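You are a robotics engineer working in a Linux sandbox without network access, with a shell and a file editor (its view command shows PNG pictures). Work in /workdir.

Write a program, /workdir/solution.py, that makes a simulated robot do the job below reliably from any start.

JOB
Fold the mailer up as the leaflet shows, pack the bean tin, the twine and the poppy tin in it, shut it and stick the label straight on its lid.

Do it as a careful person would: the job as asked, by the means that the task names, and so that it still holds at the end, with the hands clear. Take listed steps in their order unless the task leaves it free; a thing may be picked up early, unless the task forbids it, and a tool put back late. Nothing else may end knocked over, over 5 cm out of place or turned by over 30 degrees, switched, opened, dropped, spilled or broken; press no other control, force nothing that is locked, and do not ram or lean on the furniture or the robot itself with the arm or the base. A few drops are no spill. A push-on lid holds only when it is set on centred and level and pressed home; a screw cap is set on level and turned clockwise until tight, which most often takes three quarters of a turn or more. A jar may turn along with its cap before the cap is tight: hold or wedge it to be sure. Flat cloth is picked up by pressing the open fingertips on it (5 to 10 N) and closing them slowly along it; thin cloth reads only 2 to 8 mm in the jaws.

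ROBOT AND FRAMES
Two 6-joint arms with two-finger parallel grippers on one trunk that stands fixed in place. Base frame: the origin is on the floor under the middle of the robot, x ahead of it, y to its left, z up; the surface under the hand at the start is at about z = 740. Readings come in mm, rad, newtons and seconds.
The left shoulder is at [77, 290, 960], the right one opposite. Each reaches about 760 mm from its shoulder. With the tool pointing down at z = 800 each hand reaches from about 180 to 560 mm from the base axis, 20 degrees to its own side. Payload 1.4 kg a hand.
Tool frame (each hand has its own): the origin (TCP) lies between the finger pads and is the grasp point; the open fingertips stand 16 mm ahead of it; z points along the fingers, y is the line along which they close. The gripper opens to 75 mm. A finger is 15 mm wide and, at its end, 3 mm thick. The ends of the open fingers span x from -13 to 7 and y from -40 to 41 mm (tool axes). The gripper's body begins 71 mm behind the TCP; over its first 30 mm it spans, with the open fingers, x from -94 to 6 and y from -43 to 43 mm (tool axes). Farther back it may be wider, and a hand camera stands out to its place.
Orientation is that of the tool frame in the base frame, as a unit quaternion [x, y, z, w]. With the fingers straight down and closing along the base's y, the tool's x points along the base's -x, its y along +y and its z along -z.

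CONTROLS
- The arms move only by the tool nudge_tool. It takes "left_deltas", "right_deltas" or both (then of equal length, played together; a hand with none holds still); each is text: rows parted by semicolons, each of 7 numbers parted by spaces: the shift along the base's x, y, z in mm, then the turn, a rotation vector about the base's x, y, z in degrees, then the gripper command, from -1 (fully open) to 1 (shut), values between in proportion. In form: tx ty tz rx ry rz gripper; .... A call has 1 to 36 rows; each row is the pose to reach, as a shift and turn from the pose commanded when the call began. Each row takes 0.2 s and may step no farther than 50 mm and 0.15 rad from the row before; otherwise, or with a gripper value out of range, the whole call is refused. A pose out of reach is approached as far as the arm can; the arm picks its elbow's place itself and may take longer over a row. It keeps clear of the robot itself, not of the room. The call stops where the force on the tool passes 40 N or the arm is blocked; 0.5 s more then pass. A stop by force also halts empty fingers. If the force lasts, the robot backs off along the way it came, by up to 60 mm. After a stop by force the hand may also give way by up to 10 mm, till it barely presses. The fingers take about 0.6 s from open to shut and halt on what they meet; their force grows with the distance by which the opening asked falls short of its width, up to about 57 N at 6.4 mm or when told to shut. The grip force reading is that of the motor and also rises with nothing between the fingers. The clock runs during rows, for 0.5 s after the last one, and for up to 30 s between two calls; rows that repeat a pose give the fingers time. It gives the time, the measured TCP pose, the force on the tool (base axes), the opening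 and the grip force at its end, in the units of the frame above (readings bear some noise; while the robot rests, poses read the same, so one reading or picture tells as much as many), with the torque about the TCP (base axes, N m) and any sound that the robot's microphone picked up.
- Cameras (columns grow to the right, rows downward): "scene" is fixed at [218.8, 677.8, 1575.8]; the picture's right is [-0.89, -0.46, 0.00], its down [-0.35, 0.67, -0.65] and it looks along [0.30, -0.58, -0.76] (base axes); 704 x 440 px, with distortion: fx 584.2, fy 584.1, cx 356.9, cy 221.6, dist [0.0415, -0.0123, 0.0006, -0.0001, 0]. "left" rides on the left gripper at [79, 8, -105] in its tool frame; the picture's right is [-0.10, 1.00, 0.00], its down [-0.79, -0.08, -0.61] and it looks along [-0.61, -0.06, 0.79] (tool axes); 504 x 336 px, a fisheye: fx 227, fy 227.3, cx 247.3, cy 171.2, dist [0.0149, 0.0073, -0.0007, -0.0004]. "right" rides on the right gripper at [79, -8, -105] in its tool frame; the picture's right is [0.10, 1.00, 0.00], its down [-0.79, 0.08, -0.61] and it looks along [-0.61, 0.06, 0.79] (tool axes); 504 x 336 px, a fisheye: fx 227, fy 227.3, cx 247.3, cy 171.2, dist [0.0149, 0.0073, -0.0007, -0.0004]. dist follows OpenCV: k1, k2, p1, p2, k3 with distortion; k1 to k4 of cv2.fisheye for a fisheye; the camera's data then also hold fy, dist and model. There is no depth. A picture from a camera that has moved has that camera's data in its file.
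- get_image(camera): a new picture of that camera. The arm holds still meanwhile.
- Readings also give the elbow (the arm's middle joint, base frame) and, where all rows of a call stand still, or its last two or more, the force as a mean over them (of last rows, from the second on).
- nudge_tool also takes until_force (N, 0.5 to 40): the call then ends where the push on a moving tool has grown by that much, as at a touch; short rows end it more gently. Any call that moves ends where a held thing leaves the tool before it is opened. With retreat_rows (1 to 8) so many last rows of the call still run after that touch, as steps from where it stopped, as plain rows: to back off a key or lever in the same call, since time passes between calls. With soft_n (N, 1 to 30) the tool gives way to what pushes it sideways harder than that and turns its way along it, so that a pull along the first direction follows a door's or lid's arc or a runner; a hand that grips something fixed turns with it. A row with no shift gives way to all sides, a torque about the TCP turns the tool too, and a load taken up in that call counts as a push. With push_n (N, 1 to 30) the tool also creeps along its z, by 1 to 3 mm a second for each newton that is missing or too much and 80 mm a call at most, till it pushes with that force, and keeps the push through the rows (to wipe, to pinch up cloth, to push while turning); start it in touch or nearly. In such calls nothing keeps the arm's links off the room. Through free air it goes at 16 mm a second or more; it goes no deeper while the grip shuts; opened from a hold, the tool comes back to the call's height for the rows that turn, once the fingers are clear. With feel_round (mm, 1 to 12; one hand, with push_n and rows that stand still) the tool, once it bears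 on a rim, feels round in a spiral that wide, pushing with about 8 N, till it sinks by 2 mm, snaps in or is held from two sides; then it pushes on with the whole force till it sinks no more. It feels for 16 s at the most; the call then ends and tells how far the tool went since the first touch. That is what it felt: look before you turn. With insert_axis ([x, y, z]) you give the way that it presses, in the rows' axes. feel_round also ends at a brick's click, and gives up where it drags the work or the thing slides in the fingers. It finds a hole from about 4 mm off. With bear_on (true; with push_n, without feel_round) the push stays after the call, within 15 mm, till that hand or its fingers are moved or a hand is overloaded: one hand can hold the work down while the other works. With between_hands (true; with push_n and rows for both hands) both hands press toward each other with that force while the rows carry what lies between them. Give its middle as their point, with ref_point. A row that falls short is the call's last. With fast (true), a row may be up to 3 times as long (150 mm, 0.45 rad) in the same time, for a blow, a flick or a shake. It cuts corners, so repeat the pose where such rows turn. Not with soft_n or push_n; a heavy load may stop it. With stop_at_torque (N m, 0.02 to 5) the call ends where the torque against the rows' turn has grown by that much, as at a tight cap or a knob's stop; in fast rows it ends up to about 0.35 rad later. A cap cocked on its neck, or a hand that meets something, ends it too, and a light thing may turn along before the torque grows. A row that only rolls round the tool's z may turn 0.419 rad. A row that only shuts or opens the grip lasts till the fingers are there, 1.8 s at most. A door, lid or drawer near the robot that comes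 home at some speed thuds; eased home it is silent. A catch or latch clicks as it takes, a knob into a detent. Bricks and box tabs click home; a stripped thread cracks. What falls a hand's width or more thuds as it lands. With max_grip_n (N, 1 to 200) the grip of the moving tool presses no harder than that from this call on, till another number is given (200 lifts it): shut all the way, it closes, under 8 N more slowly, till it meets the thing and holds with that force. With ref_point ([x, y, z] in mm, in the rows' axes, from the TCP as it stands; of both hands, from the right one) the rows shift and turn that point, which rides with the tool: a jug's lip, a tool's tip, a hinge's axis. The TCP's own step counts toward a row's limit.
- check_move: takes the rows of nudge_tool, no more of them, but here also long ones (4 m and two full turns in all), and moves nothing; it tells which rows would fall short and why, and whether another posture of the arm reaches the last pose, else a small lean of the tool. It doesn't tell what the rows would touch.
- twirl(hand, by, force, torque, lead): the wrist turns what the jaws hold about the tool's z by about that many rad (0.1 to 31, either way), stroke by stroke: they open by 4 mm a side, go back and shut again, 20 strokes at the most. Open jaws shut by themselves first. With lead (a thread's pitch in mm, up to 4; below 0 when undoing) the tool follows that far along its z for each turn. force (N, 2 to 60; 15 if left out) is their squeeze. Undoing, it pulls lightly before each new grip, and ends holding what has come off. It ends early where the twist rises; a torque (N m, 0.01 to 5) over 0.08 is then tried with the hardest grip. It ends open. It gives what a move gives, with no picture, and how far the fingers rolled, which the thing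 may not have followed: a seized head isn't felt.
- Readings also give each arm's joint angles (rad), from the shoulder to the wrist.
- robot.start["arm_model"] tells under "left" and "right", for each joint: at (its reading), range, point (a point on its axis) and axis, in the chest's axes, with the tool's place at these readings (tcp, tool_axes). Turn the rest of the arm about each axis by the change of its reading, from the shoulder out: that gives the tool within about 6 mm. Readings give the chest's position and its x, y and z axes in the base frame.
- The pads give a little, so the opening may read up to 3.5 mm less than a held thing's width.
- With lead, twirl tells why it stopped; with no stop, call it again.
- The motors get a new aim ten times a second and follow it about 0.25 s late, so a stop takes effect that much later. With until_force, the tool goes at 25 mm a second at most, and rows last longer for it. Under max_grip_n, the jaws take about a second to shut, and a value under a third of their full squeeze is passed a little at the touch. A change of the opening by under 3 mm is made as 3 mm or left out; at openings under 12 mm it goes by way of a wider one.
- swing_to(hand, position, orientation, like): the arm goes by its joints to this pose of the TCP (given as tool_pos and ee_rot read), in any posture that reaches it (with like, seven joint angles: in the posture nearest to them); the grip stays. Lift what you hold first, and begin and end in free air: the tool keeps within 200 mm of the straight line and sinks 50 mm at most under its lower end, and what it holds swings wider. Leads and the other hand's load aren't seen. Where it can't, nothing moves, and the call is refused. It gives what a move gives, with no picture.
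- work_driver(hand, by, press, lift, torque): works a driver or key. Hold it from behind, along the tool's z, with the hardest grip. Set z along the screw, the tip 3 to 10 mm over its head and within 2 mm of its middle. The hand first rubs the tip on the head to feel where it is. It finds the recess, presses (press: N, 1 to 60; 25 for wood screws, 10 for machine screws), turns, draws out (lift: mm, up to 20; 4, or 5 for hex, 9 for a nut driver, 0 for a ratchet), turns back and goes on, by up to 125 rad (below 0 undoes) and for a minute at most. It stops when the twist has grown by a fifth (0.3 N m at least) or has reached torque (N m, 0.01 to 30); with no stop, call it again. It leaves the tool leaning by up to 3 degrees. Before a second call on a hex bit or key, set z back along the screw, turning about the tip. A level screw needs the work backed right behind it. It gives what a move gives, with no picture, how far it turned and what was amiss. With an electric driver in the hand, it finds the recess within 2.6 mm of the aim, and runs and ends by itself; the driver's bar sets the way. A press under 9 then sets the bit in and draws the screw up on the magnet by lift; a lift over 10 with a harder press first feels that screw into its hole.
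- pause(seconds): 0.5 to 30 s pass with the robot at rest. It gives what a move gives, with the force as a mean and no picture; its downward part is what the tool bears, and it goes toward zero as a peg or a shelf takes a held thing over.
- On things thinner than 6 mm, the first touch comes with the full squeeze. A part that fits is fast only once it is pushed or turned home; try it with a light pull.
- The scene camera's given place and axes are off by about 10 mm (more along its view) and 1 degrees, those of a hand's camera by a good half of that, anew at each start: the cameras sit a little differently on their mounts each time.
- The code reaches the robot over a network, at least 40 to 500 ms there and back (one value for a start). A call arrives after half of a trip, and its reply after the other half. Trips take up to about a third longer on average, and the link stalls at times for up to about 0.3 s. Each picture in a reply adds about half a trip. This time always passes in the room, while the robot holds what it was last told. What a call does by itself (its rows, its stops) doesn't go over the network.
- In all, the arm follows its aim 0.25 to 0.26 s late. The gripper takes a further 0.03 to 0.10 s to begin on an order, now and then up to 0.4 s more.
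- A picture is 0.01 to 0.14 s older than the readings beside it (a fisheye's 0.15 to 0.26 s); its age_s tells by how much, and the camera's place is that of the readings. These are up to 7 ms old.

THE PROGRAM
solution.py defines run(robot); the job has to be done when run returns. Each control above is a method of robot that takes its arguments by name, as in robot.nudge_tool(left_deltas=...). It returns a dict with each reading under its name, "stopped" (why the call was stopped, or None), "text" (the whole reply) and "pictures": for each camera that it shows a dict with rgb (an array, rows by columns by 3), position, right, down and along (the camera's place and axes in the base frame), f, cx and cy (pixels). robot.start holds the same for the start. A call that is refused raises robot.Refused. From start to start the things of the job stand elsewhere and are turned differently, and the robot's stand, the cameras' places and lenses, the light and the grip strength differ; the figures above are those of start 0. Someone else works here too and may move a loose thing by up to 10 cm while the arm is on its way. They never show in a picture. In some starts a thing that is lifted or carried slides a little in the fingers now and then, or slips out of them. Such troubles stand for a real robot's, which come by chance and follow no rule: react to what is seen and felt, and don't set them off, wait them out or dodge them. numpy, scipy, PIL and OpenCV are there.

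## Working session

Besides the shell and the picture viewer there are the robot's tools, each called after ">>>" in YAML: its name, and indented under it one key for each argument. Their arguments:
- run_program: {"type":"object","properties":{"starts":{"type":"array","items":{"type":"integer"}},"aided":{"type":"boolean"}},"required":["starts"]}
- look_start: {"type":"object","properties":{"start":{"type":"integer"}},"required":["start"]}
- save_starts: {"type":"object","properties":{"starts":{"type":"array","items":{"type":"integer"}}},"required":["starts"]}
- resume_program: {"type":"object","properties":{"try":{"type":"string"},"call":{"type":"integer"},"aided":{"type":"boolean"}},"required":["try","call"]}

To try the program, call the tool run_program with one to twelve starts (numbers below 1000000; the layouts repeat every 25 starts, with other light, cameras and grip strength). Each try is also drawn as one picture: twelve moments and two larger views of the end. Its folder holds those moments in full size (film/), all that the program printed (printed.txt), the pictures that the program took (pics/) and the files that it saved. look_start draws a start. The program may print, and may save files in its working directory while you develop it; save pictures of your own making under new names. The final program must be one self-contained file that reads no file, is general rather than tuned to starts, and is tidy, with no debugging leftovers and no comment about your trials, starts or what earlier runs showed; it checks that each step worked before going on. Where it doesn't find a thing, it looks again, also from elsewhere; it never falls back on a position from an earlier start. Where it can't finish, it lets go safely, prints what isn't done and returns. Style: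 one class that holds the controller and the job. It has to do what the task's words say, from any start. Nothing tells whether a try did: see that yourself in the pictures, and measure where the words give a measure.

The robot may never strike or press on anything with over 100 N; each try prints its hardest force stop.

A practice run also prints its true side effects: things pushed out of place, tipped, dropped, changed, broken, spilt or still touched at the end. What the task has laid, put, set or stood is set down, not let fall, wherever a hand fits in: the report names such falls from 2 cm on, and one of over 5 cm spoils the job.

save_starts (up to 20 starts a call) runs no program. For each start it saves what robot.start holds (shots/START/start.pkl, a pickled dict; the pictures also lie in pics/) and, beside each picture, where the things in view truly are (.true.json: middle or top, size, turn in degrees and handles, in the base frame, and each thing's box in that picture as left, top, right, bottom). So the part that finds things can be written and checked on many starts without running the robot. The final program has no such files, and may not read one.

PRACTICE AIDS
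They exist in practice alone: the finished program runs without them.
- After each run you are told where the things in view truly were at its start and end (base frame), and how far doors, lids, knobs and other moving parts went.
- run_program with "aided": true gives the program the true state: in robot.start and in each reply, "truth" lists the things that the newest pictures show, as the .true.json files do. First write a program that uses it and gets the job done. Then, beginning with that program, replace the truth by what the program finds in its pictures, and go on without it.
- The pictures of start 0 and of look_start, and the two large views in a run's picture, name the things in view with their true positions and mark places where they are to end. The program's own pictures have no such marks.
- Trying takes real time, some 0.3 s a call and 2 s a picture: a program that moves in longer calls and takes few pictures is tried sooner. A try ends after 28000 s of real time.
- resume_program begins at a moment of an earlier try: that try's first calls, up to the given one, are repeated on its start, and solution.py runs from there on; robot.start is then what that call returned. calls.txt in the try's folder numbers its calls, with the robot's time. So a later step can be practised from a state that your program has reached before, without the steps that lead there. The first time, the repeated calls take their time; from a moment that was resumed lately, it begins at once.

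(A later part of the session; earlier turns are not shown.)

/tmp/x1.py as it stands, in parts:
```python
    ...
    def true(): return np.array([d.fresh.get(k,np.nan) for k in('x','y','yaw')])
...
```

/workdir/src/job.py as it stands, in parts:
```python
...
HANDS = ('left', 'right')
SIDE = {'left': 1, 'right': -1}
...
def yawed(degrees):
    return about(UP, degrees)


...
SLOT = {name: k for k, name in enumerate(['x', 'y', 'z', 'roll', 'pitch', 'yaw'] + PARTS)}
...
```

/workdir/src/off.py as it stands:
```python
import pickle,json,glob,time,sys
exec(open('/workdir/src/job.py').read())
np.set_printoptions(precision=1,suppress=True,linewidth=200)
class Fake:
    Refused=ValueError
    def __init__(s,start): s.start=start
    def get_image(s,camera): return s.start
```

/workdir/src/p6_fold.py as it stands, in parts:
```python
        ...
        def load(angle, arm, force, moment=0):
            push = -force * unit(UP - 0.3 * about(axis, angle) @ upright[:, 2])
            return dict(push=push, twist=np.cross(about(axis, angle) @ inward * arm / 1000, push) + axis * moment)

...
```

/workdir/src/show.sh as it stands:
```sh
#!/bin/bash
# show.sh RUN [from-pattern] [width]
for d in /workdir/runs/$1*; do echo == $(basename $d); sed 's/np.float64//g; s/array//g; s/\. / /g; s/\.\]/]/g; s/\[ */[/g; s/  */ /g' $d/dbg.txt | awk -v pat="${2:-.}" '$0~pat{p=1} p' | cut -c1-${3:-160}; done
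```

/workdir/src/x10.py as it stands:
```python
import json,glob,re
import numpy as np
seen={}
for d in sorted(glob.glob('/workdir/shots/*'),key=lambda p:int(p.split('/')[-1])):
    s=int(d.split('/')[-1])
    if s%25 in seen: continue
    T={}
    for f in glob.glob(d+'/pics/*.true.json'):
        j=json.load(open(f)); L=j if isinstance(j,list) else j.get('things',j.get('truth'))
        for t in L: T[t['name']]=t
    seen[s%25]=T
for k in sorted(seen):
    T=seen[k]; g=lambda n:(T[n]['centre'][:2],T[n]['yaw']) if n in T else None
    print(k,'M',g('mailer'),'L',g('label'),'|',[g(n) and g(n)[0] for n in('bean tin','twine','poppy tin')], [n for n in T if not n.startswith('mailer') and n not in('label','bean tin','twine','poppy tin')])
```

```bash
cd /workdir; python3 src/x10.py | tail -6; for d in runs/094* runs/096* runs/099* runs/103*; do echo $(basename $d) $(grep -h namespace $d/dbg.txt | sed 's/np.float64//g'); done; cat runs/103_start14/printed.txt | tail -5; python3 - <<'E'
import json
for s in (14,39):
  for c in ('scene','left'):
    j=json.load(open(f'/workdir/shots/{s}/pics/000_{c}.true.json')); L=j if isinstance(j,list) else j.get('things',j.get('truth'))
    for t in L:
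        if not t['name'].startswith('mailer '): print(s,c,{k:v for k,v in t.items() if k!='box'})
E
```

```text
12 M ([410.0, -110.0], -88.0) L ([453.0, 305.0], -69.0) | [[542.0, -328.0], [484.0, -429.0], [294.0, -391.0]] []
13 M ([403.0, -38.0], -72.0) L ([586.0, 312.0], -111.0) | [[620.0, -352.0], [323.0, -277.0], [319.0, -384.0]] []
14 M ([374.0, -34.0], -86.0) L ([505.0, 222.0], -86.0) | [[539.0, -339.0], [294.0, -371.0], [427.0, -368.0]] ['scrap tray', 'new foam ring']
15 M ([479.0, 32.0], 147.0) L ([604.0, 260.0], -92.0) | [[572.0, -301.0], [748.0, -407.0], [473.0, -449.0]] ['new foam ring', 'scrap tray', 'label feeder', 'cat fountain bowl', 'clogged foam ring']
16 M ([352.0, 28.0], -101.0) L ([446.0, 335.0], -98.0) | [[472.0, -199.0], [270.0, -282.0], [504.0, -345.0]] []
17 M ([326.0, 69.0], -98.0) L ([514.0, 426.0], -72.0) | [[310.0, -238.0], [587.0, -163.0], [427.0, -207.0]] []
094_start0 namespace(near=(260.0), right=(-392.0), far=(774.0)) namespace(near=(260.0), right=(-392.0), far=(774.0))
094_start1 namespace(near=(252.0), right=(-492.0), far=(770.0)) namespace(near=(252.0), right=(-488.0), far=(770.0))
094_start10 namespace(near=(320.0), right=(-392.0), far=(838.0)) namespace(near=(324.0), right=(-396.0), far=(838.0))
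094_start11 namespace(near=(208.0), right=(-364.0), far=(722.0)) namespace(near=(212.0), right=(-360.0), far=(722.0))
094_start4 namespace(near=(252.0), right=(-400.0), far=(766.0)) namespace(near=(252.0), right=(-400.0), far=(766.0))
094_start5 namespace(near=(204.0), right=(-400.0), far=(714.0)) namespace(near=(204.0), right=(-396.0), far=(714.0))
094_start6 namespace(near=(268.0), right=(-400.0), far=(778.0)) namespace(near=(268.0), right=(-400.0), far=(778.0))
094_start9 namespace(near=(200.0), right=(-488.0), far=(718.0)) namespace(near=(200.0), right=(-488.0), far=(718.0))
096_start27 namespace(near=(172.0), right=(-392.0), far=(686.0)) namespace(near=(168.0), right=(-392.0), far=(686.0))
096_start28 namespace(near=(204.0), right=(-384.0), far=(678.0)) namespace(near=(208.0), right=(-384.0), far=(678.0))
096_start30 namespace(near=(208.0), right=(-400.0), far=(718.0)) namespace(near=(208.0), right=(-400.0), far=(718.0))
096_start31
096_start32 namespace(near=(316.0), right=(-448.0), far=(826.0)) namespace(near=(316.0), right=(-448.0), far=(826.0))
096_start33 namespace(near=(220.0), right=(-396.0), far=(738.0)) namespace(near=(220.0), right=(-400.0), far=(734.0))
096_start35 namespace(near=(264.0), right=(-388.0), far=(842.0)) namespace(near=(264.0), right=(-388.0), far=(842.0))
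096_start36 namespace(near=(208.0), right=(-364.0), far=(722.0)) namespace(near=(208.0), right=(-364.0), far=(722.0))
099_start1001 namespace(near=(268.0), right=(-492.0), far=(770.0))
099_start1008 namespace(near=(224.0), right=(-396.0), far=(734.0))
099_start29 namespace(near=(260.0), right=(-400.0), far=(766.0))
099_start31
099_start35 namespace(near=(332.0), right=(-392.0), far=(842.0))
099_start57 namespace(near=(320.0), right=(-448.0), far=(822.0))
099_start59 namespace(near=(212.0), right=(-492.0), far=(714.0))
099_start60 namespace(near=(328.0), right=(-392.0), far=(838.0))
103_start12 namespace(near=(212.0), right=(-500.0), far=(718.0))
103_start13 namespace(near=(252.0), right=(-500.0), far=(758.0))
103_start14 namespace(near=(212.0), right=(-452.0), far=(722.0))
103_start15 namespace(near=(312.0), right=(-484.0), far=(794.4))
103_start16 namespace(near=(208.0), right=(-452.0), far=(718.0))
103_start17 namespace(near=(212.0), right=(-348.0), far=(722.0))
103_start57 namespace(near=(316.0), right=(-448.0), far=(822.0))
103_start60 namespace(near=(332.0), right=(-396.0), far=(838.0))
Setback in the ears: the left back ear is not in.
Setback in the left wall: the left strip does not rise.
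Setback in the left wall: the left strip does not rise.
Not done: the left wall, packing, the wings, shutting the lid, laying the label, pressing the label on.
14 scene {'name': 'mailer', 'centre': [374.0, -34.0, 741.0], 'size': [196.0, 123.0, 3.0], 'yaw': -86.0, 'tilt': 0, 'foot_top_z': [740.0, 743.0]}
14 scene {'name': 'bean tin', 'centre': [539.0, -339.0, 748.0], 'size': [70.0, 48.0, 16.0], 'yaw': -24.0, 'tilt': 0, 'foot_top_z': [740.0, 756.0]}
14 scene {'name': 'twine', 'centre': [294.0, -371.0, 749.0], 'size': [54.0, 54.0, 18.0], 'yaw': 0.0, 'tilt': 0, 'foot_top_z': [740.0, 758.0]}
14 scene {'name': 'poppy tin', 'centre': [427.0, -368.0, 748.0], 'size': [70.0, 48.0, 16.0], 'yaw': -144.0, 'tilt': 0, 'foot_top_z': [740.0, 756.0]}
14 scene {'name': 'label', 'centre': [505.0, 222.0, 815.0], 'size': [110.0, 91.0, 0.0], 'yaw': -86.0, 'tilt': 0, 'foot_top_z': [814.0, 816.0]}
14 scene {'name': 'scrap tray', 'centre': [475.0, 540.0, 752.0], 'size': [110.0, 130.0, 25.0], 'yaw': -90.0, 'tilt': 0, 'foot_top_z': [740.0, 765.0]}
14 scene {'name': 'new foam ring', 'centre': [315.0, 650.0, 754.0], 'size': [58.0, 58.0, 28.0], 'yaw': 0.0, 'tilt': 0, 'foot_top_z': [740.0, 768.0]}
14 left {'name': 'mailer', 'centre': [374.0, -34.0, 741.0], 'size': [196.0, 123.0, 3.0], 'yaw': -86.0, 'tilt': 0, 'foot_top_z': [740.0, 743.0]}
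14 left {'name': 'bean tin', 'centre': [539.0, -339.0, 748.0], 'size': [70.0, 48.0, 16.0], 'yaw': -24.0, 'tilt': 0, 'foot_top_z': [740.0, 756.0]}
14 left {'name': 'twine', 'centre': [294.0, -371.0, 749.0], 'size': [54.0, 54.0, 18.0], 'yaw': 0.0, 'tilt': 0, 'foot_top_z': [740.0, 758.0]}
14 left {'name': 'poppy tin', 'centre': [427.0, -368.0, 748.0], 'size': [70.0, 48.0, 16.0], 'yaw': -144.0, 'tilt': 0, 'foot_top_z': [740.0, 756.0]}
14 left {'name': 'label', 'centre': [505.0, 222.0, 815.0], 'size': [110.0, 91.0, 0.0], 'yaw': -86.0, 'tilt': 0, 'foot_top_z': [814.0, 816.0]}
14 left {'name': 'scrap tray', 'centre': [475.0, 540.0, 752.0], 'size': [110.0, 130.0, 25.0], 'yaw': -90.0, 'tilt': 0, 'foot_top_z': [740.0, 765.0]}
14 left {'name': 'new foam ring', 'centre': [315.0, 650.0, 754.0], 'size': [58.0, 58.0, 28.0], 'yaw': 0.0, 'tilt': 0, 'foot_top_z': [740.0, 768.0]}
39 scene {'name': 'mailer', 'centre': [374.0, -34.0, 741.0], 'size': [196.0, 123.0, 3.0], 'yaw': -86.0, 'tilt': 0, 'foot_top_z': [740.0, 743.0]}
39 scene {'name': 'bean tin', 'centre': [539.0, -339.0, 748.0], 'size': [70.0, 48.0, 16.0], 'yaw': -24.0, 'tilt': 0, 'foot_top_z': [740.0, 756.0]}
39 scene {'name': 'twine', 'centre': [294.0, -371.0, 749.0], 'size': [54.0, 54.0, 18.0], 'yaw': 0.0, 'tilt': 0, 'foot_top_z': [740.0, 758.0]}
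39 scene {'name': 'poppy tin', 'centre': [427.0, -368.0, 748.0], 'size': [70.0, 48.0, 16.0], 'yaw': -144.0, 'tilt': 0, 'foot_top_z': [740.0, 756.0]}
39 scene {'name': 'label', 'centre': [505.0, 222.0, 815.0], 'size': [110.0, 91.0, 0.0], 'yaw': -86.0, 'tilt': 0, 'foot_top_z': [814.0, 816.0]}
39 left {'name': 'mailer', 'centre': [374.0, -34.0, 741.0], 'size': [196.0, 123.0, 3.0], 'yaw': -86.0, 'tilt': 0, 'foot_top_z': [740.0, 743.0]}
39 left {'name': 'bean tin', 'centre': [539.0, -339.0, 748.0], 'size': [70.0, 48.0, 16.0], 'yaw': -24.0, 'tilt': 0, 'foot_top_z': [740.0, 756.0]}
39 left {'name': 'twine', 'centre': [294.0, -371.0, 749.0], 'size': [54.0, 54.0, 18.0], 'yaw': 0.0, 'tilt': 0, 'foot_top_z': [740.0, 758.0]}
39 left {'name': 'poppy tin', 'centre': [427.0, -368.0, 748.0], 'size': [70.0, 48.0, 16.0], 'yaw': -144.0, 'tilt': 0, 'foot_top_z': [740.0, 756.0]}
39 left {'name': 'label', 'centre': [505.0, 222.0, 815.0], 'size': [110.0, 91.0, 0.0], 'yaw': -86.0, 'tilt': 0, 'foot_top_z': [814.0, 816.0]}
```

```bash
cd /workdir/src; cat p7_pack.py p9_end.py; sed -n 85,92p p1_math.py; sed -n 222,262p p1_math.py
```

```text
    # ------------------------------------------------------------ packing

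    def in_mailer(self, name):
        origin, axes = self.site('left')
        return bool(np.all(np.abs(axes.T @ (self.things[name].place - origin))[:2] < (WALL_X, WALL_Y)))

    def put_in(self, name):
        """Set a thing down in its place in the mailer; if it is lost on the way, find where it lies."""
        hand, (pitch, yaw, gap, way) = 'right', PACKING[name]
        path = [step(np.array(at, float), pitched(tilt) @ yawed(yaw) @ leaning((pitch, 0, 0)), pace=5) for *at, tilt in way]
        beside, first, last, turn = (-55, 210, 120), path[0]['at'], path[-1]['at'], path[0]['lean']

        def past_the_rim():
            return not self.holding() or np.linalg.norm(self.where(hand) - first) < 11

        def enter(attempt):
            if attempt:
                self.move(hand, step((-25, first[1], 115), pace=15))
            self.fly(hand, beside, turn)
            if self.holding():
                self.look('left')
            if self.holding():
                self.fly(hand, (-25, first[1], 115), turn)
                self.move(hand, step((*first[:2], 95), pace=12), step(first, pace=8), wait(2))

        self.pick(name, [pitch])
        self.rise(hand, 110)
        self.until(f'the {name} does not go into the mailer', past_the_rim, enter)
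        if self.holding():
            self.move(hand, *path[1:], step(push=(0, 0, -2), rows=3))
        arrived, over_it = self.holding(), np.all(np.abs(self.where(hand)[:2]) < (WALL_X, WALL_Y))
        self.carried = None
        if over_it:
            self.move(hand, step(gap=gap, rows=4), step(push=NO_PUSH), step(self.where(hand) - 40 * turn[:, 2], pace=8),
                      step(last - 135 * turn[:, 2], pace=20), max_grip_n=200)
            self.fly(hand, beside, turn)
            self.things[name] = Record(place=self.waypoint(hand, last)['tip'], yaw=0)
        if not arrived and not self.search(name, 6 if over_it else 14) and not over_it:
            raise RuntimeError(f'the {name} is lost')

    def pack(self):
        for name in GOODS:
            self.until(f'the {name} is not in the mailer', lambda: self.in_mailer(name), lambda _: self.put_in(name), 5)

    # ------------------------------------------------------------ wings, tuck flap and lid

    def on_lid(self, name, **angles):
        """Turn and shift of a part of the lid, with the other creases as they stand."""
        return panel(name, **{'back': self.angle('back'), 'lid': self.angle('lid'), **angles})

    def fold_wing(self, hand):
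        """Sweep the wing round with one finger, then pinch it flat on the lid."""
        def against(angle, radius, gap, push, off):
            turn, shift = self.on_lid('wing', wing=angle)
            lean = [np.interp(angle, [25, 110], ends) for ends in ((5, 0), (60, 72), (-85, -90))]
            return step(turn @ [LID_X + 56, 87.2 + radius, -off] + shift, lean, gap=gap, finger=-gap / 2, push=push * turn[:, 2])

        turn, shift = self.on_lid('lid')
        flat, beside, lean = turn @ [190, 50, 3] + shift, ((0, 250, 160), (10, 40, -75)), (5, 60, -85)
        self.fly(hand, *beside, FULL_GAP)
        self.fly(hand, (90, 185, 130), lean, finger=-37.5)
        self.move(hand, against(0, 48, FULL_GAP, 0, 25), *(one for values in WING_SWEEP for one in (against(*values), wait(3))))
        self.move(hand, step(flat, gap=15, push=NO_PUSH, rows=4), step(gap=0, rows=4), max_grip_n=20)
        self.move(hand, step(flat - [12, 0, 0], gap=60, rows=4), step(flat + [-15, 60, 0], pace=12),
                  step(flat + [-15, 130, 20], lean, pace=20), step(*beside, pace=30), max_grip_n=200)
        self.fly(hand, *HIGH_VIEW)
        self.expect({hand + ' wing': 93})

    def fold_wings(self):
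        def act(hand):
            self.hold_front_wall(OTHER[hand], -35)
            self.fold_wing(hand)
            self.release_front_wall({hand + ' wing': (0, 110), 'lid': (-15, 25)})

        self.look('right')
        for hand in ('right', 'left'):
            self.until(f'the {hand} wing is not in', lambda: self.angle(hand + ' wing') > 76, lambda _: act(hand))

    def fold_tuck(self, hand='left'):
        """Pinch the flap from above and turn it down toward the robot."""
        def gripping(angle, out=0, press=4):
            lid = np.interp(angle, [65, 102], [self.angle('lid'), -14])
            turn = pitched(self.angle('back') + lid + angle - 90) @ leaning((0, 35, -90))
            flap, shift = self.on_lid('tuck', lid=lid, tuck=angle)
            return step(flap @ [TUCK_X + 30, 15, 0] + shift - out * turn[:, 2], turn, push=-press * UP,
                        twist=np.cross(-0.03 * flap[:, 0], -press * UP))

        start = max(0, self.angle('tuck'))
        self.fly(hand, (-20, 220, 290), (10, 45, -85), 45)
        self.move(hand, {**gripping(start, 70, 0), 'pace': 25}, gripping(start, 0, 0), step(gap=0, rows=5), max_grip_n=20)
        self.move(hand, *(one for angle in (start, 20, 45, 70, 90, 102) if angle >= start for one in (gripping(angle), wait(3))))
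        self.move(hand, wait(5), gripping(80, 0, 3), gripping(65, 0, 2), gripping(58, 0, 0), step(gap=45, rows=3),
                  {**gripping(58, 80, 0), 'pace': 20}, max_grip_n=200)
        self.expect({'tuck': 54})
        self.look(hand, HIGH_VIEW, {'tuck': (0, 90), 'lid': (-15, 25)})

    def swing_lid_shut(self, hand='left', y=-14):
        """With one finger behind the lid and one on the flap, steer the flap inside the front wall; then press the lid home."""
        def tool(pitch):
            return pitched(pitch) @ leaning((0, 25, -90))

        def straddling(lid, tuck, radius, gap, pitch, on_flap, on_lid=0, off=1.5):
            (flap, shift), cover = self.on_lid('tuck', lid=lid, tuck=tuck), self.on_lid('lid', lid=lid)[0]
            return step(flap @ [TUCK_X + radius, y, -off] + shift, tool(pitch), gap=gap, finger=-gap / 2,
                        push=on_flap * (flap[:, 2] if tuck > 90 else -cover[:, 0]) + on_lid * cover[:, 2])

        def pressing(lid, radius, gap, pitch, push):
            cover, shift = self.on_lid('lid', lid=lid)
            return step(cover @ [LID_X + radius, y, -1.5] + shift, tool(pitch), gap=gap, finger=gap / 2, push=push * cover[:, 2], rows=3)

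        lid, tuck = self.angle('lid'), self.angle('tuck')
        pitch, upright = max(12, 0.55 * lid), lid < 28
        if not upright:
            self.fly(OTHER[hand], (80, 200, 110), (0, 55, 0), 0)
            self.move(OTHER[hand], step((84, 110, 66), (-3, 56, 0), pace=20), step((84, 16, 58)), step((WALL_X + 9, 16, 58), pace=3))
        self.fly(hand, (-30, 120, 280), (10, 35, -85), 64)
        self.move(hand, {**straddling(lid, tuck, 42, 64, pitch + 3, 0, off=45), 'pace': 25}, straddling(lid, tuck, 42, 64, pitch, 0, off=8))
        self.arms[hand].extra, first, lid = np.zeros(3), lid, min(lid + 4, 42)
        for values in ((first, tuck + 8, 42, 64, pitch, 1), (lid, max(90, tuck), 42, 62, pitch, 1.8), (lid, 106, 44, 54, pitch, 2.2),
                       (lid, 118, 46, 44, pitch, 2, 0.7), (lid, 135, 46, 33, pitch, 1, 0.5), (lid, 135, 46, 33, pitch, 1, 0.5),
                       (lid + 4, 114, 44, 44, pitch + 2, 1.5, 0.7)):
            self.insist(hand, straddling(*values))
        for values in (one for one in LID_SWING if one[0] > lid + 8):
            self.insist(hand, straddling(*values))
            if upright and 40 < values[0] < 60:
                self.state[:2] -= LID_DRAG / 2 * level(self.angle('yaw'))[:2]
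        for values in LID_PRESS:
            self.move(hand, pressing(*values), wait(3))
        self.move(hand, wait(10), *(pressing(angle, 90, FULL_GAP, 3, 0) for angle in (90, 80, 55)))
        self.rise(hand, 200)
        if not upright:
            self.move(OTHER[hand], step((85, 16, 58)), step((85, 130, 80), pace=20), step((40, 230, 140), pace=30))
        self.expect({'lid': 90, 'tuck': 90, 'left wing': 90, 'right wing': 90})
        self.look(hand, HIGH_VIEW, {'lid': (10, 92), 'tuck': (50, 110)})

    def shut(self):
        self.fly('right', (-70, 270, 170), (10, 20, -75))
        self.look('left')
        self.until('the tuck flap is not folded', lambda: self.angle('tuck') > 42, lambda _: self.fold_tuck())
        self.until('the lid does not stay shut', lambda: self.angle('lid') > 75, lambda _: self.swing_lid_shut(), 5)


    # ------------------------------------------------------------ the job

    def stages(self):
        return [('making room', self.prepare), ('breaking the creases', self.break_creases),
                ('the front wall', self.raise_front_wall), ('the back wall', self.raise_back_wall),
                ('the ears', self.fold_ears), ('the right wall', self.roll_right_wall), ('the left wall', self.roll_left_wall),
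                ('packing', self.pack), ('the wings', self.fold_wings), ('shutting the lid', self.shut),
                ('laying the label', self.stick_label), ('pressing the label on', self.press_label)]

    def withdraw(self):
        """Set down what is carried, open both hands and take them up."""
        self.holder = None
        for hand in HANDS:
            try:
                if hand == 'right' and self.carried and self.holding():
                    self.rise(hand, 130)
                    self.set_aside()
                self.glide(hand, dict(load=NO_PUSH, rows=2), dict(gap=max(self.opening(hand), 40), rows=4), max_grip_n=200)
                self.rise(hand, 200)
            except (RuntimeError, self.robot.Refused) as trouble:
                print(f'The {hand} hand could not withdraw: {trouble}')
        self.carried = None

    def take_stock(self):
        """After a setback, see how the mailer stands now."""
        self.fly('left', *HIGH_VIEW)
        self.look('right', HIGH_VIEW, {'front': (0, 100), 'back': (0, 100)})

    def carry_out(self, name, stage):
        """Run a stage, and after a setback once more; False if it stays undone."""
        for attempt in range(2):
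            try:
                if attempt and stage != self.prepare:
                    self.take_stock()
                stage()
                return True
            except (RuntimeError, ValueError, self.robot.Refused) as trouble:
                print(f'Setback in {name}: {trouble}.')
                self.withdraw()
        return False

    def work(self):
        stages = self.stages()
        while stages and self.carry_out(*stages[0]):
            del stages[0]
        if stages:
            print(f'Not done: {", ".join(name for name, _ in stages)}.')


def run(robot):
    MailerJob(robot).work()
TIP = np.array([-3, 0, 16.])                                # between the fingertips, in tool axes
FULL_GAP = 75.
HAND_CORNERS = np.array([(x, y, z) for xs, half, zs in (((-10, 4), 41, (16,)), ((-94, 7), 60, (-62, -72)),
                                                        ((-94, 6), 43, (-101,)), ((71, 101), 21, (-99, -127)))
                         for x in xs for y in (-half, half) for z in zs], float)
TRUNK_FRONT, TRUNK_TOP = 176, 872

# An arm's errors: joint offsets, camera place and turn, sag, backlash by motion and by load,

CARD = 3.
WALL_X, WALL_Y, WALL_HEIGHT = 61.3, 98.9, 73.
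LID_X, TUCK_X, INNER_Y, STRIP_END = 134.2, 253.7, 178.5, 249.


def oblong(x0, x1, y0, y1):
    return [(x0, y0), (x1, y0), (x1, y1), (x0, y1)]


def mailer_panels():
    """Name -> parent, point on the crease, crease axis, outline in the flat blank (x to the lid, y left).

    The base itself may rock about its back crease.
    """
    def both(half):
        return half + [(x, -y) for x, y in half[::-1]]

    ear = [(65, 95.2), (65, 150), (67.5, 153.3), (118, 153), (131, 128), (133, 95.2)]
    panels = {
        'base': (None, (WALL_X, 0), (0, 1), oblong(-WALL_X, WALL_X, -WALL_Y, WALL_Y)),
        'front': ('base', (-WALL_X, 0), (0, 1),
                  both([(-WALL_X, 95.2), (-134.3, 95.2), (-134.3, 10.6), (-126.8, 7.3), (-123.8, 0.1)])),
        'back': ('base', (WALL_X, 0), (0, -1), oblong(WALL_X, LID_X, -95.2, 95.2)),
        'lid': ('back', (LID_X, 0), (0, -1), oblong(LID_X, TUCK_X, -87.2, 87.2)),
        'tuck': ('lid', (TUCK_X, 0), (0, -1), both([(TUCK_X, 83), (305, 82.3), (315.5, 78), (319.7, 68)]))}
    sides = {
        'front_ear': ('front', 95.2, [(-x, y) for x, y in ear]),
        'back_ear': ('back', 95.2, ear),
        'wing': ('lid', 87.2, [(137, 87.2), (143, 110), (160, 132.5), (187, 150.6), (223, 150.6), (245, 87.2)]),
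        'outer': ('base', WALL_Y, oblong(-62, 62, WALL_Y, 171.8)),
        'top': ('outer', 171.8, oblong(-58.7, 58.7, 171.8, INNER_Y)),
        'inner': ('top', INNER_Y, [(-58.5, INNER_Y), (58.5, INNER_Y), (56, STRIP_END), (-56, STRIP_END)])}
    for hand, side in SIDE.items():
        for name, (parent, crease, outline) in sides.items():
            panels[f'{hand} {name}'] = (f'{hand} {parent}' if parent in sides else parent, (0, side * crease),
                                        (side, 0), [(x, side * y) for x, y in outline])
    return panels


PANELS = mailer_panels()
```

```bash
cd /workdir/src; cat dry.py; ./show.sh 103_start12 'MARK raise_back' 200 | head -62
```

```text
exec(open('/workdir/src/off.py').read())
import traceback
class DryRobot:
    Refused=ValueError
    def __init__(s,start): s.start=dict(start); s.r=dict(start,text='',stopped=None); s.n=0; s.rows=0
    def set(s,h,p,R): s.r=dict(s.r); s.r[h+'_tool_pos']=p; s.r[h+'_ee_rot']=Rotation.from_matrix(R).as_quat(); return s.r
    def nudge_tool(s,**k):
        h='left' if 'left_deltas' in k else 'right'; rows=k[h+'_deltas'].split(';'); v=np.array(rows[-1].split(),float); s.n+=1; s.rows+=len(rows)
        s.r[h+'_opening']=48 if v[6]>0.99 else (1-v[6])*37.5; s.r[h+'_grip_force']=12; s.r['text']='click click'
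        p0,R0=s.job.arms[h].sent; s.poses+=[(p0+w[:3],rotation(np.radians(w[3:6]))@R0,w[6]) for w in (np.array(r.split(),float) for r in rows)]
        a=s.job.arms[h]; return s.set(h,*forward(h,a.joints))
    def swing_to(s,hand,position,orientation,like): return s.set(hand,np.array(position),Rotation.from_quat(orientation).as_matrix())
class Dry(MailerJob):
    def __init__(s,x,y,yaw=0):
        super().__init__(DryRobot(pickle.load(open('/workdir/shots/1/start.pkl','rb')))); s.robot.job=s; s.state=flat_state(x,y,yaw); s.bad={}; s.log=[]
        s.table=Record(near=210,right=-404,far=720); s.work_x,s.work_y,s.feeder_side=x,y,300
    def flag(s,kind,v):
        tag=[f.name for f in traceback.extract_stack() if f.name not in('flag','solve','play','glide','move','sweep','travel','fly','<lambda>','<genexpr>','insist')][-1]
        s.bad[tag,kind]=max(v,s.bad.get((tag,kind),0))
    def solve(s,hand,tip,turn,motion):
        m=reach_margin(hand,tip,turn)
        if m<0.06:
            t=within_reach(hand,tip,turn); d=np.degrees(np.linalg.norm(rotvec(t@turn.T))); j=inverse(hand,tip-turn@TIP,turn)[0]; k=np.minimum(j-JOINT_LOW,JOINT_HIGH-j)
            s.flag(hand[0]+(' tilt' if d else ' j%d'%(k.argmin()+1) if k.min()<=m+1e-6 else ' span'),d or -m*100)
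        p=tip-turn@TIP; t=(clear_of_trunk(p,turn)[0]-p)[0]
        if t>0: s.flag(hand[0]+' trunk',t)
        return inverse(hand,p,turn)[0] if m<-0.25 and not d else super().solve(hand,tip,turn,motion)
    def look(s,hand,stance=HIGH_VIEW,unsure=None):
        s.fly(hand,*stance)
        for k in unsure or ():
            if s.angle(k)==0 and k not in('lid','base') and stance is LOW_VIEW: s.expect({k:18})
    def find(s,name): pass
    def see(s,c): return None
    def label_on_lid(s): s.fly('right',*LABEL_VIEW); return Record(place=np.zeros(3),yaw=0)
    def spot(s,v,name): return s.things[name]
    def search(s,*a): return True
    def bring(s,*a): pass
    def carry(s,hand,x,y,yaw,press): super().carry(hand,x+s.off[0],y+s.off[1],yaw+s.off[2],press)
    def until(s,what,done,act,tries=3):
        if 'slid into' in what: return act(0)
        return super().until(what,done,act,tries)
    def seat_strip(s,hand):
        super().seat_strip(hand); s.seats+=1; return s.seats%2==0
    def fold_ear(s,hand,wall,f):
        super().fold_ear(hand,wall,f); s.expect({'back':70} if wall=='back' else {})
    def square_back_wall(s,hand):
        try: super().square_back_wall(hand)
        except RuntimeError: s.expect({'back':87})
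    def play(s,hand,plan,**o):
        tag=[f.name for f in traceback.extract_stack() if f.name not in('flag','solve','play','glide','move','sweep','travel','fly','<lambda>','<genexpr>','insist','look','until')][-1]
        s.robot.poses=[]; other=s.arms[OTHER[hand]]; ok=super().play(hand,plan,**o)
        s.log.append((tag,hand,s.robot.poses,(*other.sent,1-2*other.gap/FULL_GAP),[j for j,*_ in plan],other.joints,s.state.copy())); return ok
    def pick(s,name,p): s.travel('right',[480,-330,780],leaning((p[0],0,0)),0)
def dry(x,y,yaw=0,label=(456,367,2),skip=1,off=(0,0,0)):
    d=Dry(x,y,yaw); d.off=off; d.seats=0; d.things={n:Record(place=np.array([480,-330,740.]),yaw=0) for n in GOODS}; d.things['label']=Record(place=np.array([*label[:2],740.]),yaw=label[2])
    if skip>1: d.expect({k:90 for k in PARTS[1:]})
    for n,f in d.stages()[skip:]: f()
    print((x,y,yaw) if skip==1 else (label,d.plan_label_grip()),d.robot.n,d.robot.rows,'; '.join('%s %s %.0f'%(*k,v) for k,v in d.bad.items()))
    return d
if __name__=='__main__':
    for a in((361,-40),(380,0),(380,-60,3),(400,-30,3)): dry(*a)
    for L in [(602,398,-27),(456,309,31),(385,418,-32),(370,376,35),(303,336,-33),(300,300,0),(300,460,35),(300,460,-35),(300,300,35),(600,460,-36),(330,330,-10)]: dry(390,-30,0,L,10)
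== 103_start12
MARK raise_back_wall call 267 real 524
270 hold_front_wall r [-59 51 53] err [3 -4 5] op 3 front=87 back=88 x=374 y=-58
275 LOOK l 501 0.88 front=91 | off: y-2 | 
276 carry r [-51 48 54] err [-3 4 0] op 3 front=90 back=86 x=384 y=-53
277 bear_down r [-68 56 53] err [-6 4 -0] op 3 F [5 -0 10] 
281 LOOK l 522 0.86 | off: front+4 x-3 | 
286 fold_ear l [-35 66 26] err [5 3 1] op 0 Lfe=157 front=87 x=387 y=-56
287 fold_ear l [-27 190 178] err [3 -10 8] op 0 Lfe=91
291 LOOK l 474 0.90 Lfe=84 front=88 | off: Lfe-7 | 
296 fold_ear l [59 61 29] err [4 0 0] op 0 Lbe=172 back=80
297 fold_ear l [-21 195 179] err [9 -5 9] op 0 
298 look l [-30 207 237] err [-0 2 2] op 0 Lbe=95
301 LOOK l 431 0.89 Lbe=92 back=80 | off: Lfe-8 Lbe-3 x-3 | 
302 release_front_wall r [-60 52 54] err [-3 2 1] op 55 front=72
307 LOOK r 595 0.90 front=73 | off: Lfe-7 x-2 | 
310 hold_front_wall l [-62 55 48] err [-0 0 -0] op 3 front=88 x=385 y=-58
315 LOOK r 569 0.90 front=90 | off: Lfe-7 y+1 | 
320 fold_ear r [-37 65 29] err [4 2 3] op 0 Rfe=157 Rbe=-28
321 fold_ear r [-24 193 177] err [6 -7 7] op 0 Rfe=91
325 LOOK r 533 0.87 Rfe=86 front=90 | off: Lfe-6 Rfe-5 | 
328 fold_ear r [105 113 4] err [-2 -1 -3] op 0 Rbe=-25
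330 fold_ear r [60 61 27] err [2 1 -2] op 0 Rbe=164 back=65
331 fold_ear r [-24 197 177] err [6 -3 7] op 0 
332 look r [-32 205 237] err [-2 0 2] op 0 Rbe=92
335 LOOK r 468 0.86 Rbe=96 back=64 | off: Lfe-6 Rbe+4 x-2 y+2 | 
MARK fold_ears call 335 real 861
338 raise_strip r [-14 236 5] err [-2 -4 2] op 0 Rinner=24
339 raise_strip r [-12 50 124] err [-0 -3 -2] op 0 Rinner=44 Rtop=10 Router=89
340 raise_strip r [-8 235 83] err [4 5 -7] op 0 Rinner=24 Rtop=1 Router=43
344 LOOK r 518 0.85 Router=41 Rinner=30 back=64 | off: Rinner+6 x-2 y+2 | 
346 reach_behind_lid r [212 59 138] err [-6 -3 -11] op 0 
347 nudge r [40 61 217] err [3 -1 3] op 0 front=92 tuck=-2 lid=6 back=92 yaw=-2 tilt=3
348 nudge r [185 150 212] err [5 -0 4] op 0 front=89 lid=1 tilt=0
352 LOOK r 433 0.84 back=90 lid=2 | off: Lbe+7 x-3 | 
 >> 357 ['stopped in row 13 (right hand): the force on the tool passed its limit at 42 N (the readings are from after the stop); the commanded pose is now the measured one']
358 press_again l [-58 75 45] err [2 19 -3] op 3 F [-2 4 16] Rtop=80 Rfe=104 Router=91 Rinner=3 Rbe=94 back=84 x=392 y=-36 yaw=2
 >> 359 ['stopped in row 6 (right hand): the force on the tool passed its limit at 50 N (the readings are from after the stop); the commanded pose is now the measured one']
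360 press_again l [-58 75 45] err [2 19 -3] op 3 F [-1 3 16] Rtop=86
361 seat_strip r [0 74 73] err [12 -22 39] op 0 Rtop=90 Rfe=97
362 seat_strip r [-1 62 79] err [11 -34 45] op 29 Rtop=92
363 seat_strip r [1 74 72] err [13 -22 40] op 0 Rtop=95
364 seat_strip r [-1 76 69] err [11 -20 38] op 0 F [-6 2 35] Rtop=97 Rbe=92 back=86
365 seat_strip r [1 74 70] err [13 -22 39] op 0 F [-12 6 34] Rtop=99 Rfe=95
366 seat_strip r [0 73 70] err [12 -23 39] op 0 F [-10 4 34] 
367 seat_strip r [0 72 70] err [12 -23 39] op 0 F [-11 3 32] Rfe=92
368 seat_strip r [3 64 71] err [15 -31 40] op 30 Rtop=95 Rinner=6 Rfe=89 Router=84 Rbe=89
 >> 369 ['stopped in row 5 (right hand): the force on the tool passed its limit at 44 N (the readings are from after the stop); the commanded pose is now the measured one']
370 press_again l [-58 75 45] err [2 19 -3] op 3 F [-3 4 14] Rtop=98 Rinner=4 Router=73
 >> 371 ['stopped in row 8 (right hand): the force on the tool passed its limit at 41 N (the readings are from after the stop); the commanded pose is now the measured one']
372 press_again l [-58 74 45] err [2 19 -3] op 3 F [-2 4 15] 
 >> 373 ['stopped in row 8 (right hand): the force on the tool passed its limit at 40 N (the readings are from after the stop); the commanded pose is now the measured one']
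374 press_again l [-58 75 45] err [2 19 -3] op 3 F [-2 3 18] 
 >> 375 ['stopped in row 8 (right hand): the force on the tool passed its limit at 40 N (the readings are from after the stop); the commanded pose is now the measured one']
376 press_again l [-57 75 45] err [2 19 -3] op 3 F [-2 5 16] 
377 seat_strip r [7 82 68] err [19 -13 37] op 0 F [-11 4 37] 
378 seat_strip r [9 95 74] err [21 -1 43] op 29 
379 seat_strip r [12 89 70] err [24 -7 38] op 0 Rtop=109 Rinner=-9 Router=70 Rbe=87
380 seat_strip r [9 91 67] err [21 -5 36] op 0 F [-8 4 36] Rtop=112 Rinner=-12
 >> 381 ['stopped in row 3 (right hand): the force on the tool passed its limit at 43 N (the readings are from after the stop); the commanded pose is now the measured one']
382 press_again l [-57 74 45] err [3 18 -3] op 3 F [4 -1 16] Rtop=103 Rinner=0 Router=68 Rbe=92
383 seat_strip r [11 89 67] err [23 -6 36] op 0 F [-10 6 36] Rtop=114 Rinner=-14
```

```bash
cd /workdir/src; grep -nE "^ *35[3-9]" ../runs/103_start12/calls.txt | cut -c1-200; cat > x11.py <<'E'
import sys
exec(open('/workdir/src/off.py').read())
run=sys.argv[1]
for c in range(int(sys.argv[2]),int(sys.argv[3])+1):
    try: d=pickle.load(open(f'/workdir/runs/{run}/st/{c}.pkl','rb'))
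    except FileNotFoundError: continue
    st=d['state']; out=[]
    for h in HANDS:
        a=d['arms'][h]; axes=yawed(st[5])*[1,SIDE[h],1]; o=np.r_[st[:2],741.5]
        out+=[h[0],np.round(axes.T@(a.goal[0]-o)),np.round(axes.T@a.load[:3],1)]
    print(c,np.round(st[[0,1,5]],1),*out,{k:round(v) for k,v in d['fresh'].items() if k.startswith(('right','front','back','x','y','tilt')) and 'wing' not in k})
E
python3 x11.py 103_start12 350 362; cat off.py
```

```text
353:353 886.1 s nudge_tool
354:354 888.5 s nudge_tool
355:355 890.8 s nudge_tool
356:356 899.0 s nudge_tool
357:357 902.6 s nudge_tool
358:358 904.1 s nudge_tool
359:359 906.2 s nudge_tool
350 [382.7 -56.1  -1.8] l [-61.  55.  48.] [  0.   0. -12.] r [-30. 205. 235.] [0. 0. 0.] {'front': 89, 'back': 92, 'right front_ear': 91, 'x': 384, 'y': -58, 'yaw': -2, 'tilt': 0}
351 [382.7 -56.1  -1.8] l [-61.  55.  48.] [  0.   0. -12.] r [-30. 205. 235.] [0. 0. 0.] {'front': 89, 'back': 92, 'right front_ear': 91, 'x': 384, 'y': -58, 'yaw': -2, 'tilt': 0}
352 [380.7 -57.6  -2.5] l [-60.  56.  48.] [  0.   0. -12.] r [-26. 204. 235.] [0. 0. 0.] {'front': 89, 'back': 92, 'right front_ear': 91, 'x': 384, 'y': -58, 'yaw': -2, 'tilt': 0}
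353 [380.7 -57.6  -2.5] l [-60.  56.  48.] [  0.   0. -12.] r [-30. 220. 170.] [0. 0. 0.] {'front': 89, 'right inner': 24, 'back': 92, 'right top': 1, 'x': 384, 'y': -58, 'yaw': -2, 'tilt': 0}
354 [380.7 -57.6  -2.5] l [-60.  56.  48.] [  0.   0. -12.] r [-12. 230.  90.] [0. 0. 0.] {'front': 89, 'right inner': 24, 'right top': 1, 'right outer': 43, 'back': 92, 'x': 384, 'y': -58, 'yaw': -2, 'tilt': 0}
355 [380.7 -57.6  -2.5] l [-60.  56.  48.] [  0.   0. -12.] r [-12. 189.  55.] [0. 0. 0.] {'right inner': 24, 'right top': 1, 'front': 89, 'right outer': 43, 'right front_ear': 91, 'right back_ear': 92, 'back': 92, 'x': 384, 'y': -58, 'yaw': -2, 'tilt': 0}
358 [380.7 -57.6  -2.5] l [-60.  56.  48.] [  0.   0. -12.] r [-2. 86. 76.] [0. 0. 0.] {'right top': 80, 'right front_ear': 104, 'right outer': 91, 'right inner': 3, 'front': 89, 'right back_ear': 94, 'back': 84, 'x': 392, 'y': -36, 'yaw': 2, 'tilt': 0}
360 [380.7 -57.6  -2.5] l [-60.  56.  48.] [  0.   0. -12.] r [-2. 85. 77.] [0. 0. 0.] {'right top': 86, 'right front_ear': 103, 'right outer': 91, 'right inner': 3, 'front': 89, 'right back_ear': 94, 'back': 84, 'x': 393, 'y': -36, 'yaw': 2, 'tilt': 0}
361 [380.7 -57.6  -2.5] l [-60.  56.  48.] [  0.   0. -12.] r [-12.  96.  34.] [0. 0. 0.] {'right top': 90, 'right inner': 3, 'right front_ear': 97, 'right outer': 91, 'front': 88, 'right back_ear': 93, 'back': 84, 'x': 393, 'y': -36, 'yaw': 2, 'tilt': 0}
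362 [380.7 -57.6  -2.5] l [-60.  56.  48.] [  0.   0. -12.] r [-12.  96.  34.] [0. 0. 0.] {'right top': 92, 'right inner': 3, 'right front_ear': 96, 'right outer': 90, 'front': 88, 'right back_ear': 93, 'back': 85, 'x': 393, 'y': -36, 'yaw': 3, 'tilt': 0}
import pickle,json,glob,time,sys
exec(open('/workdir/src/job.py').read())
np.set_printoptions(precision=1,suppress=True,linewidth=200)
class Fake:
    Refused=ValueError
    def __init__(s,start): s.start=start
    def get_image(s,camera): return s.start
```

```bash
cd /workdir/src; cat > x12.py <<'E'
exec(open('/workdir/src/off.py').read())
import os
out=[]
for run in sorted(glob.glob('/workdir/runs/09[469]*')+glob.glob('/workdir/runs/103*')):
    cs=sorted(int(f[:-4]) for f in os.listdir(run+'/st') if f[:-4].isdigit()); cs=[c for c in cs if 55<c<300]
    cur=None
    for c in cs:
        try: d=pickle.load(open(f'{run}/st/{c}.pkl','rb'))
        except Exception as e: continue
        a=d['arms']['right']; pressing=abs(a.load[2]+11)<1e-6 and a.goal[0][2]<748 and d['state'][SLOT['back']]<8
        if pressing and cur is None: cur=dict(run=run.split('/')[-1],c=c,s0=d['state'][[0,1,5]],start=a.goal[0][:2],t0=[d['fresh'].get(k) for k in('x','y','yaw')])
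        if pressing: cur['end']=a.goal[0][:2]; cur['n']=c
        elif cur is not None and c>=cur['n']+5:
            cur['s1']=d['state'][[0,1,5]]; out.append(cur); cur=None
        elif cur is not None and c==cur['n']+1: cur['got']=a.goal[0][:2]
pickle.dump(out,open('drags.pkl','wb'))
for o in out: print(o['run'],o['c'],np.round(o['s0']),np.round(o['start']),np.round(o['end']),np.round(o['got']),np.round(o['s1']))
E
time python3 x12.py
```

```text
094_start0 95 [449.  96.  29.] [555. -96.] [ 364. -223.] [ 367. -221.] [398.  32.   8.]
094_start0 105 [398.  32.   8.] [ 464. -151.] [ 407. -194.] [ 409. -193.] [376.   5.   1.]
094_start10 87 [435.  46.   0.] [435. -24.] [388. -74.] [393. -71.] [402.  11.  -0.]
094_start10 99 [402.  11.  -0.] [442.   1.] [428. -14.] [431. -15.] [392.   2.  -0.]
094_start11 95 [328. 112.  -2.] [369. 131.] [418.  15.] [408.  15.] [356.  28.  -0.]
094_start11 105 [356.  28.  -0.] [456. -33.] [478. -65.] [472. -62.] [368.   6.  -0.]
094_start4 97 [412.  26.  25.] [ 541. -157.] [ 392. -223.] [ 380. -226.] [364.   3.   9.]
094_start4 106 [364.   3.   9.] [ 437. -209.] [ 390. -221.] [ 377. -224.] [349.  -2.   3.]
094_start4 115 [349.  -2.   3.] [300. 136.] [330. 141.] [328. 137.] [366.  -5.  -0.]
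094_start5 113 [329.  89.  17.] [510.  82.] [549. -90.] [541. -90.] [375.   1.  -2.]
094_start5 122 [375.   1.  -2.] [ 408. -220.] [ 417. -257.] [ 413. -250.] [376. -23.  -1.]
094_start6 117 [398. -26.  19.] [ 506. -221.] [ 404. -280.] [ 404. -283.] [363. -55.   6.]
094_start6 126 [363. -55.   6.] [347.  84.] [389.  85.] [385.  86.] [388. -57.   2.]
094_start9 81 [321. -90.  15.] [286.  46.] [379.  93.] [379.  88.] [378. -57.   2.]
096_start27 98 [344. -41.  20.] [ 382. -262.] [ 291. -211.] [ 301. -205.] [309.  12.   6.]
096_start27 112 [324.   4.  11.] [491.  36.] [533. -12.] [531.  -6.] [357. -19.   6.]
096_start27 124 [357. -19.   6.] [ 341. -242.] [ 309. -214.] [ 320. -219.] [355.   0.   3.]
096_start28 82 [320.  26. -35.] [282.  41.] [303. -56.] [301. -51.] [335. -38. -29.]
096_start28 91 [335. -38. -29.] [ 483. -121.] [526.  22.] [522.  20.] [359.  56. -21.]
096_start28 102 [359.  56. -21.] [340. 117.] [298.  32.] [299.  37.] [338.   7. -16.]
096_start28 111 [338.   7. -16.] [331. 124.] [287.  94.] [290.  97.] [323. -12. -10.]
096_start28 120 [323. -12. -10.] [ 322. -236.] [ 397. -219.] [ 421. -213.] [359.  -0.   1.]
096_start30 96 [334.  89.  18.] [514.  84.] [549. -88.] [541. -87.] [379.   5.  -2.]
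096_start30 105 [379.   5.  -2.] [420.  54.] [414.  15.] [406.  14.] [372. -22.  -1.]
096_start32 84 [424. -35.   1.] [382.  44.] [348.  84.] [352.  80.] [404. -14.   1.]
096_start32 94 [404. -14.   1.] [444. -24.] [428.  -6.] [433.  -7.] [396.  -6.   0.]
096_start33 96 [361.  65.   4.] [465.  12.] [475. -66.] [475. -61.] [373.   6.   1.]
096_start35 88 [435.  48.   0.] [396. -52.] [ 332. -105.] [ 339. -103.] [402.  17.  -1.]
096_start35 98 [402.  17.  -1.] [361. -23.] [331. -43.] [334. -43.] [381.   6.  -1.]
096_start36 96 [327. 112.  -2.] [368. 131.] [417.  15.] [407.  16.] [359.  17.  -0.]
096_start36 105 [359.  17.  -0.] [399.  37.] [419.  16.] [419.  11.] [375.  -2.   0.]
099_start1001 113 [367. -46.   0.] [406. -26.] [426. -25.] [424. -23.] [380. -46.  -0.]
099_start1008 100 [358.  64.   5.] [463.  12.] [475. -67.] [476. -62.] [372.  10.   2.]
099_start29 103 [412.  27.  25.] [ 541. -156.] [ 397. -224.] [ 383. -227.] [365.   3.   9.]
099_start29 112 [365.   3.   9.] [ 439. -209.] [ 395. -221.] [ 381. -224.] [348.  -3.   3.]
099_start29 121 [348.  -3.   3.] [343.  77.] [378.  81.] [377.  75.] [374.  -5.  -0.]
099_start35 98 [436.  47.   0.] [437. -23.] [388. -74.] [393. -71.] [407.  15.  -0.]
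099_start35 107 [407.  15.  -0.] [447.   5.] [428. -14.] [430. -13.] [393.   3.  -0.]
099_start57 94 [420. -38.   1.] [378.  72.] [349. 115.] [351. 109.] [401. -14.   0.]
099_start57 106 [401. -14.   0.] [502. -74.] [489. -55.] [491. -58.] [394.  -2.  -0.]
099_start59 105 [321. -90.  15.] [286.  45.] [379.  90.] [378.  84.] [374. -63.   3.]
099_start60 94 [435.  48.   1.] [475.   9.] [428. -45.] [431. -43.] [408.  17.  -1.]
099_start60 103 [408.  17.  -1.] [408. -23.] [388. -44.] [392. -42.] [398.   6.  -0.]
103_start12 80 [ 400. -110.    2.] [397. -30.] [372.  33.] [371.  31.] [377. -62.  -0.]
103_start13 121 [389. -46.  17.] [ 493. -244.] [ 391. -283.] [ 377. -286.] [350. -60.   4.]
103_start13 130 [350. -60.   4.] [379.  82.] [411.  80.] [405.  76.] [365. -65.   2.]
103_start14 86 [369. -37.   4.] [543. -85.] [ 546. -125.] [ 544. -124.] [372. -58.   1.]
103_start15 109 [ 466.   44. -122.] [351. 163.] [ 341. -400.] [ 339. -391.] [ 434. -213.  -65.]
103_start15 122 [ 434. -213.  -65.] [ 578. -189.] [380. 106.] [378.  99.] [319. -40. -35.]
103_start15 133 [319. -40. -35.] [ 425. -187.] [ 583. -103.] [ 583. -106.] [430.  -5. -18.]
103_start15 144 [430.  -5. -18.] [426. 112.] [343.  43.] [340.  37.] [395. -49.  -6.]
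103_start15 153 [395. -49.  -6.] [370.  95.] [343.  74.] [341.  71.] [386. -63.  -2.]
103_start16 94 [345.  25. -11.] [292. -36.] [ 339. -102.] [ 334. -107.] [357. -23.  -1.]
103_start16 103 [357. -23.  -1.] [396. -64.] [421. -68.] [418. -71.] [373. -27.  -0.]
103_start17 111 [322.  68.  -8.] [285.  93.] [338.  15.] [334.  15.] [363.   8.  -4.]
103_start17 121 [363.   8.  -4.] [ 393. -154.] [ 421. -162.] [ 413. -162.] [375.   0.  -1.]
103_start57 94 [421. -38.   1.] [379.  71.] [349. 115.] [350. 109.] [400. -13.   0.]
103_start57 243 [415.   0.  -1.] [376.  51.] [346.  50.] [349.  51.] [402.  -0.   2.]
103_start57 252 [402.  -0.   2.] [444. -99.] [ 426. -100.] [ 426. -102.] [391.  -1.  -0.]
103_start60 94 [434.  47.   1.] [474.   7.] [428. -45.] [431. -44.] [407.  15.  -1.]
103_start60 103 [407.  15.  -1.] [406. -25.] [388. -45.] [390. -43.] [396.   3.  -0.]
real	0m18.364s
user	0m9.091s
sys	0m2.952s
```

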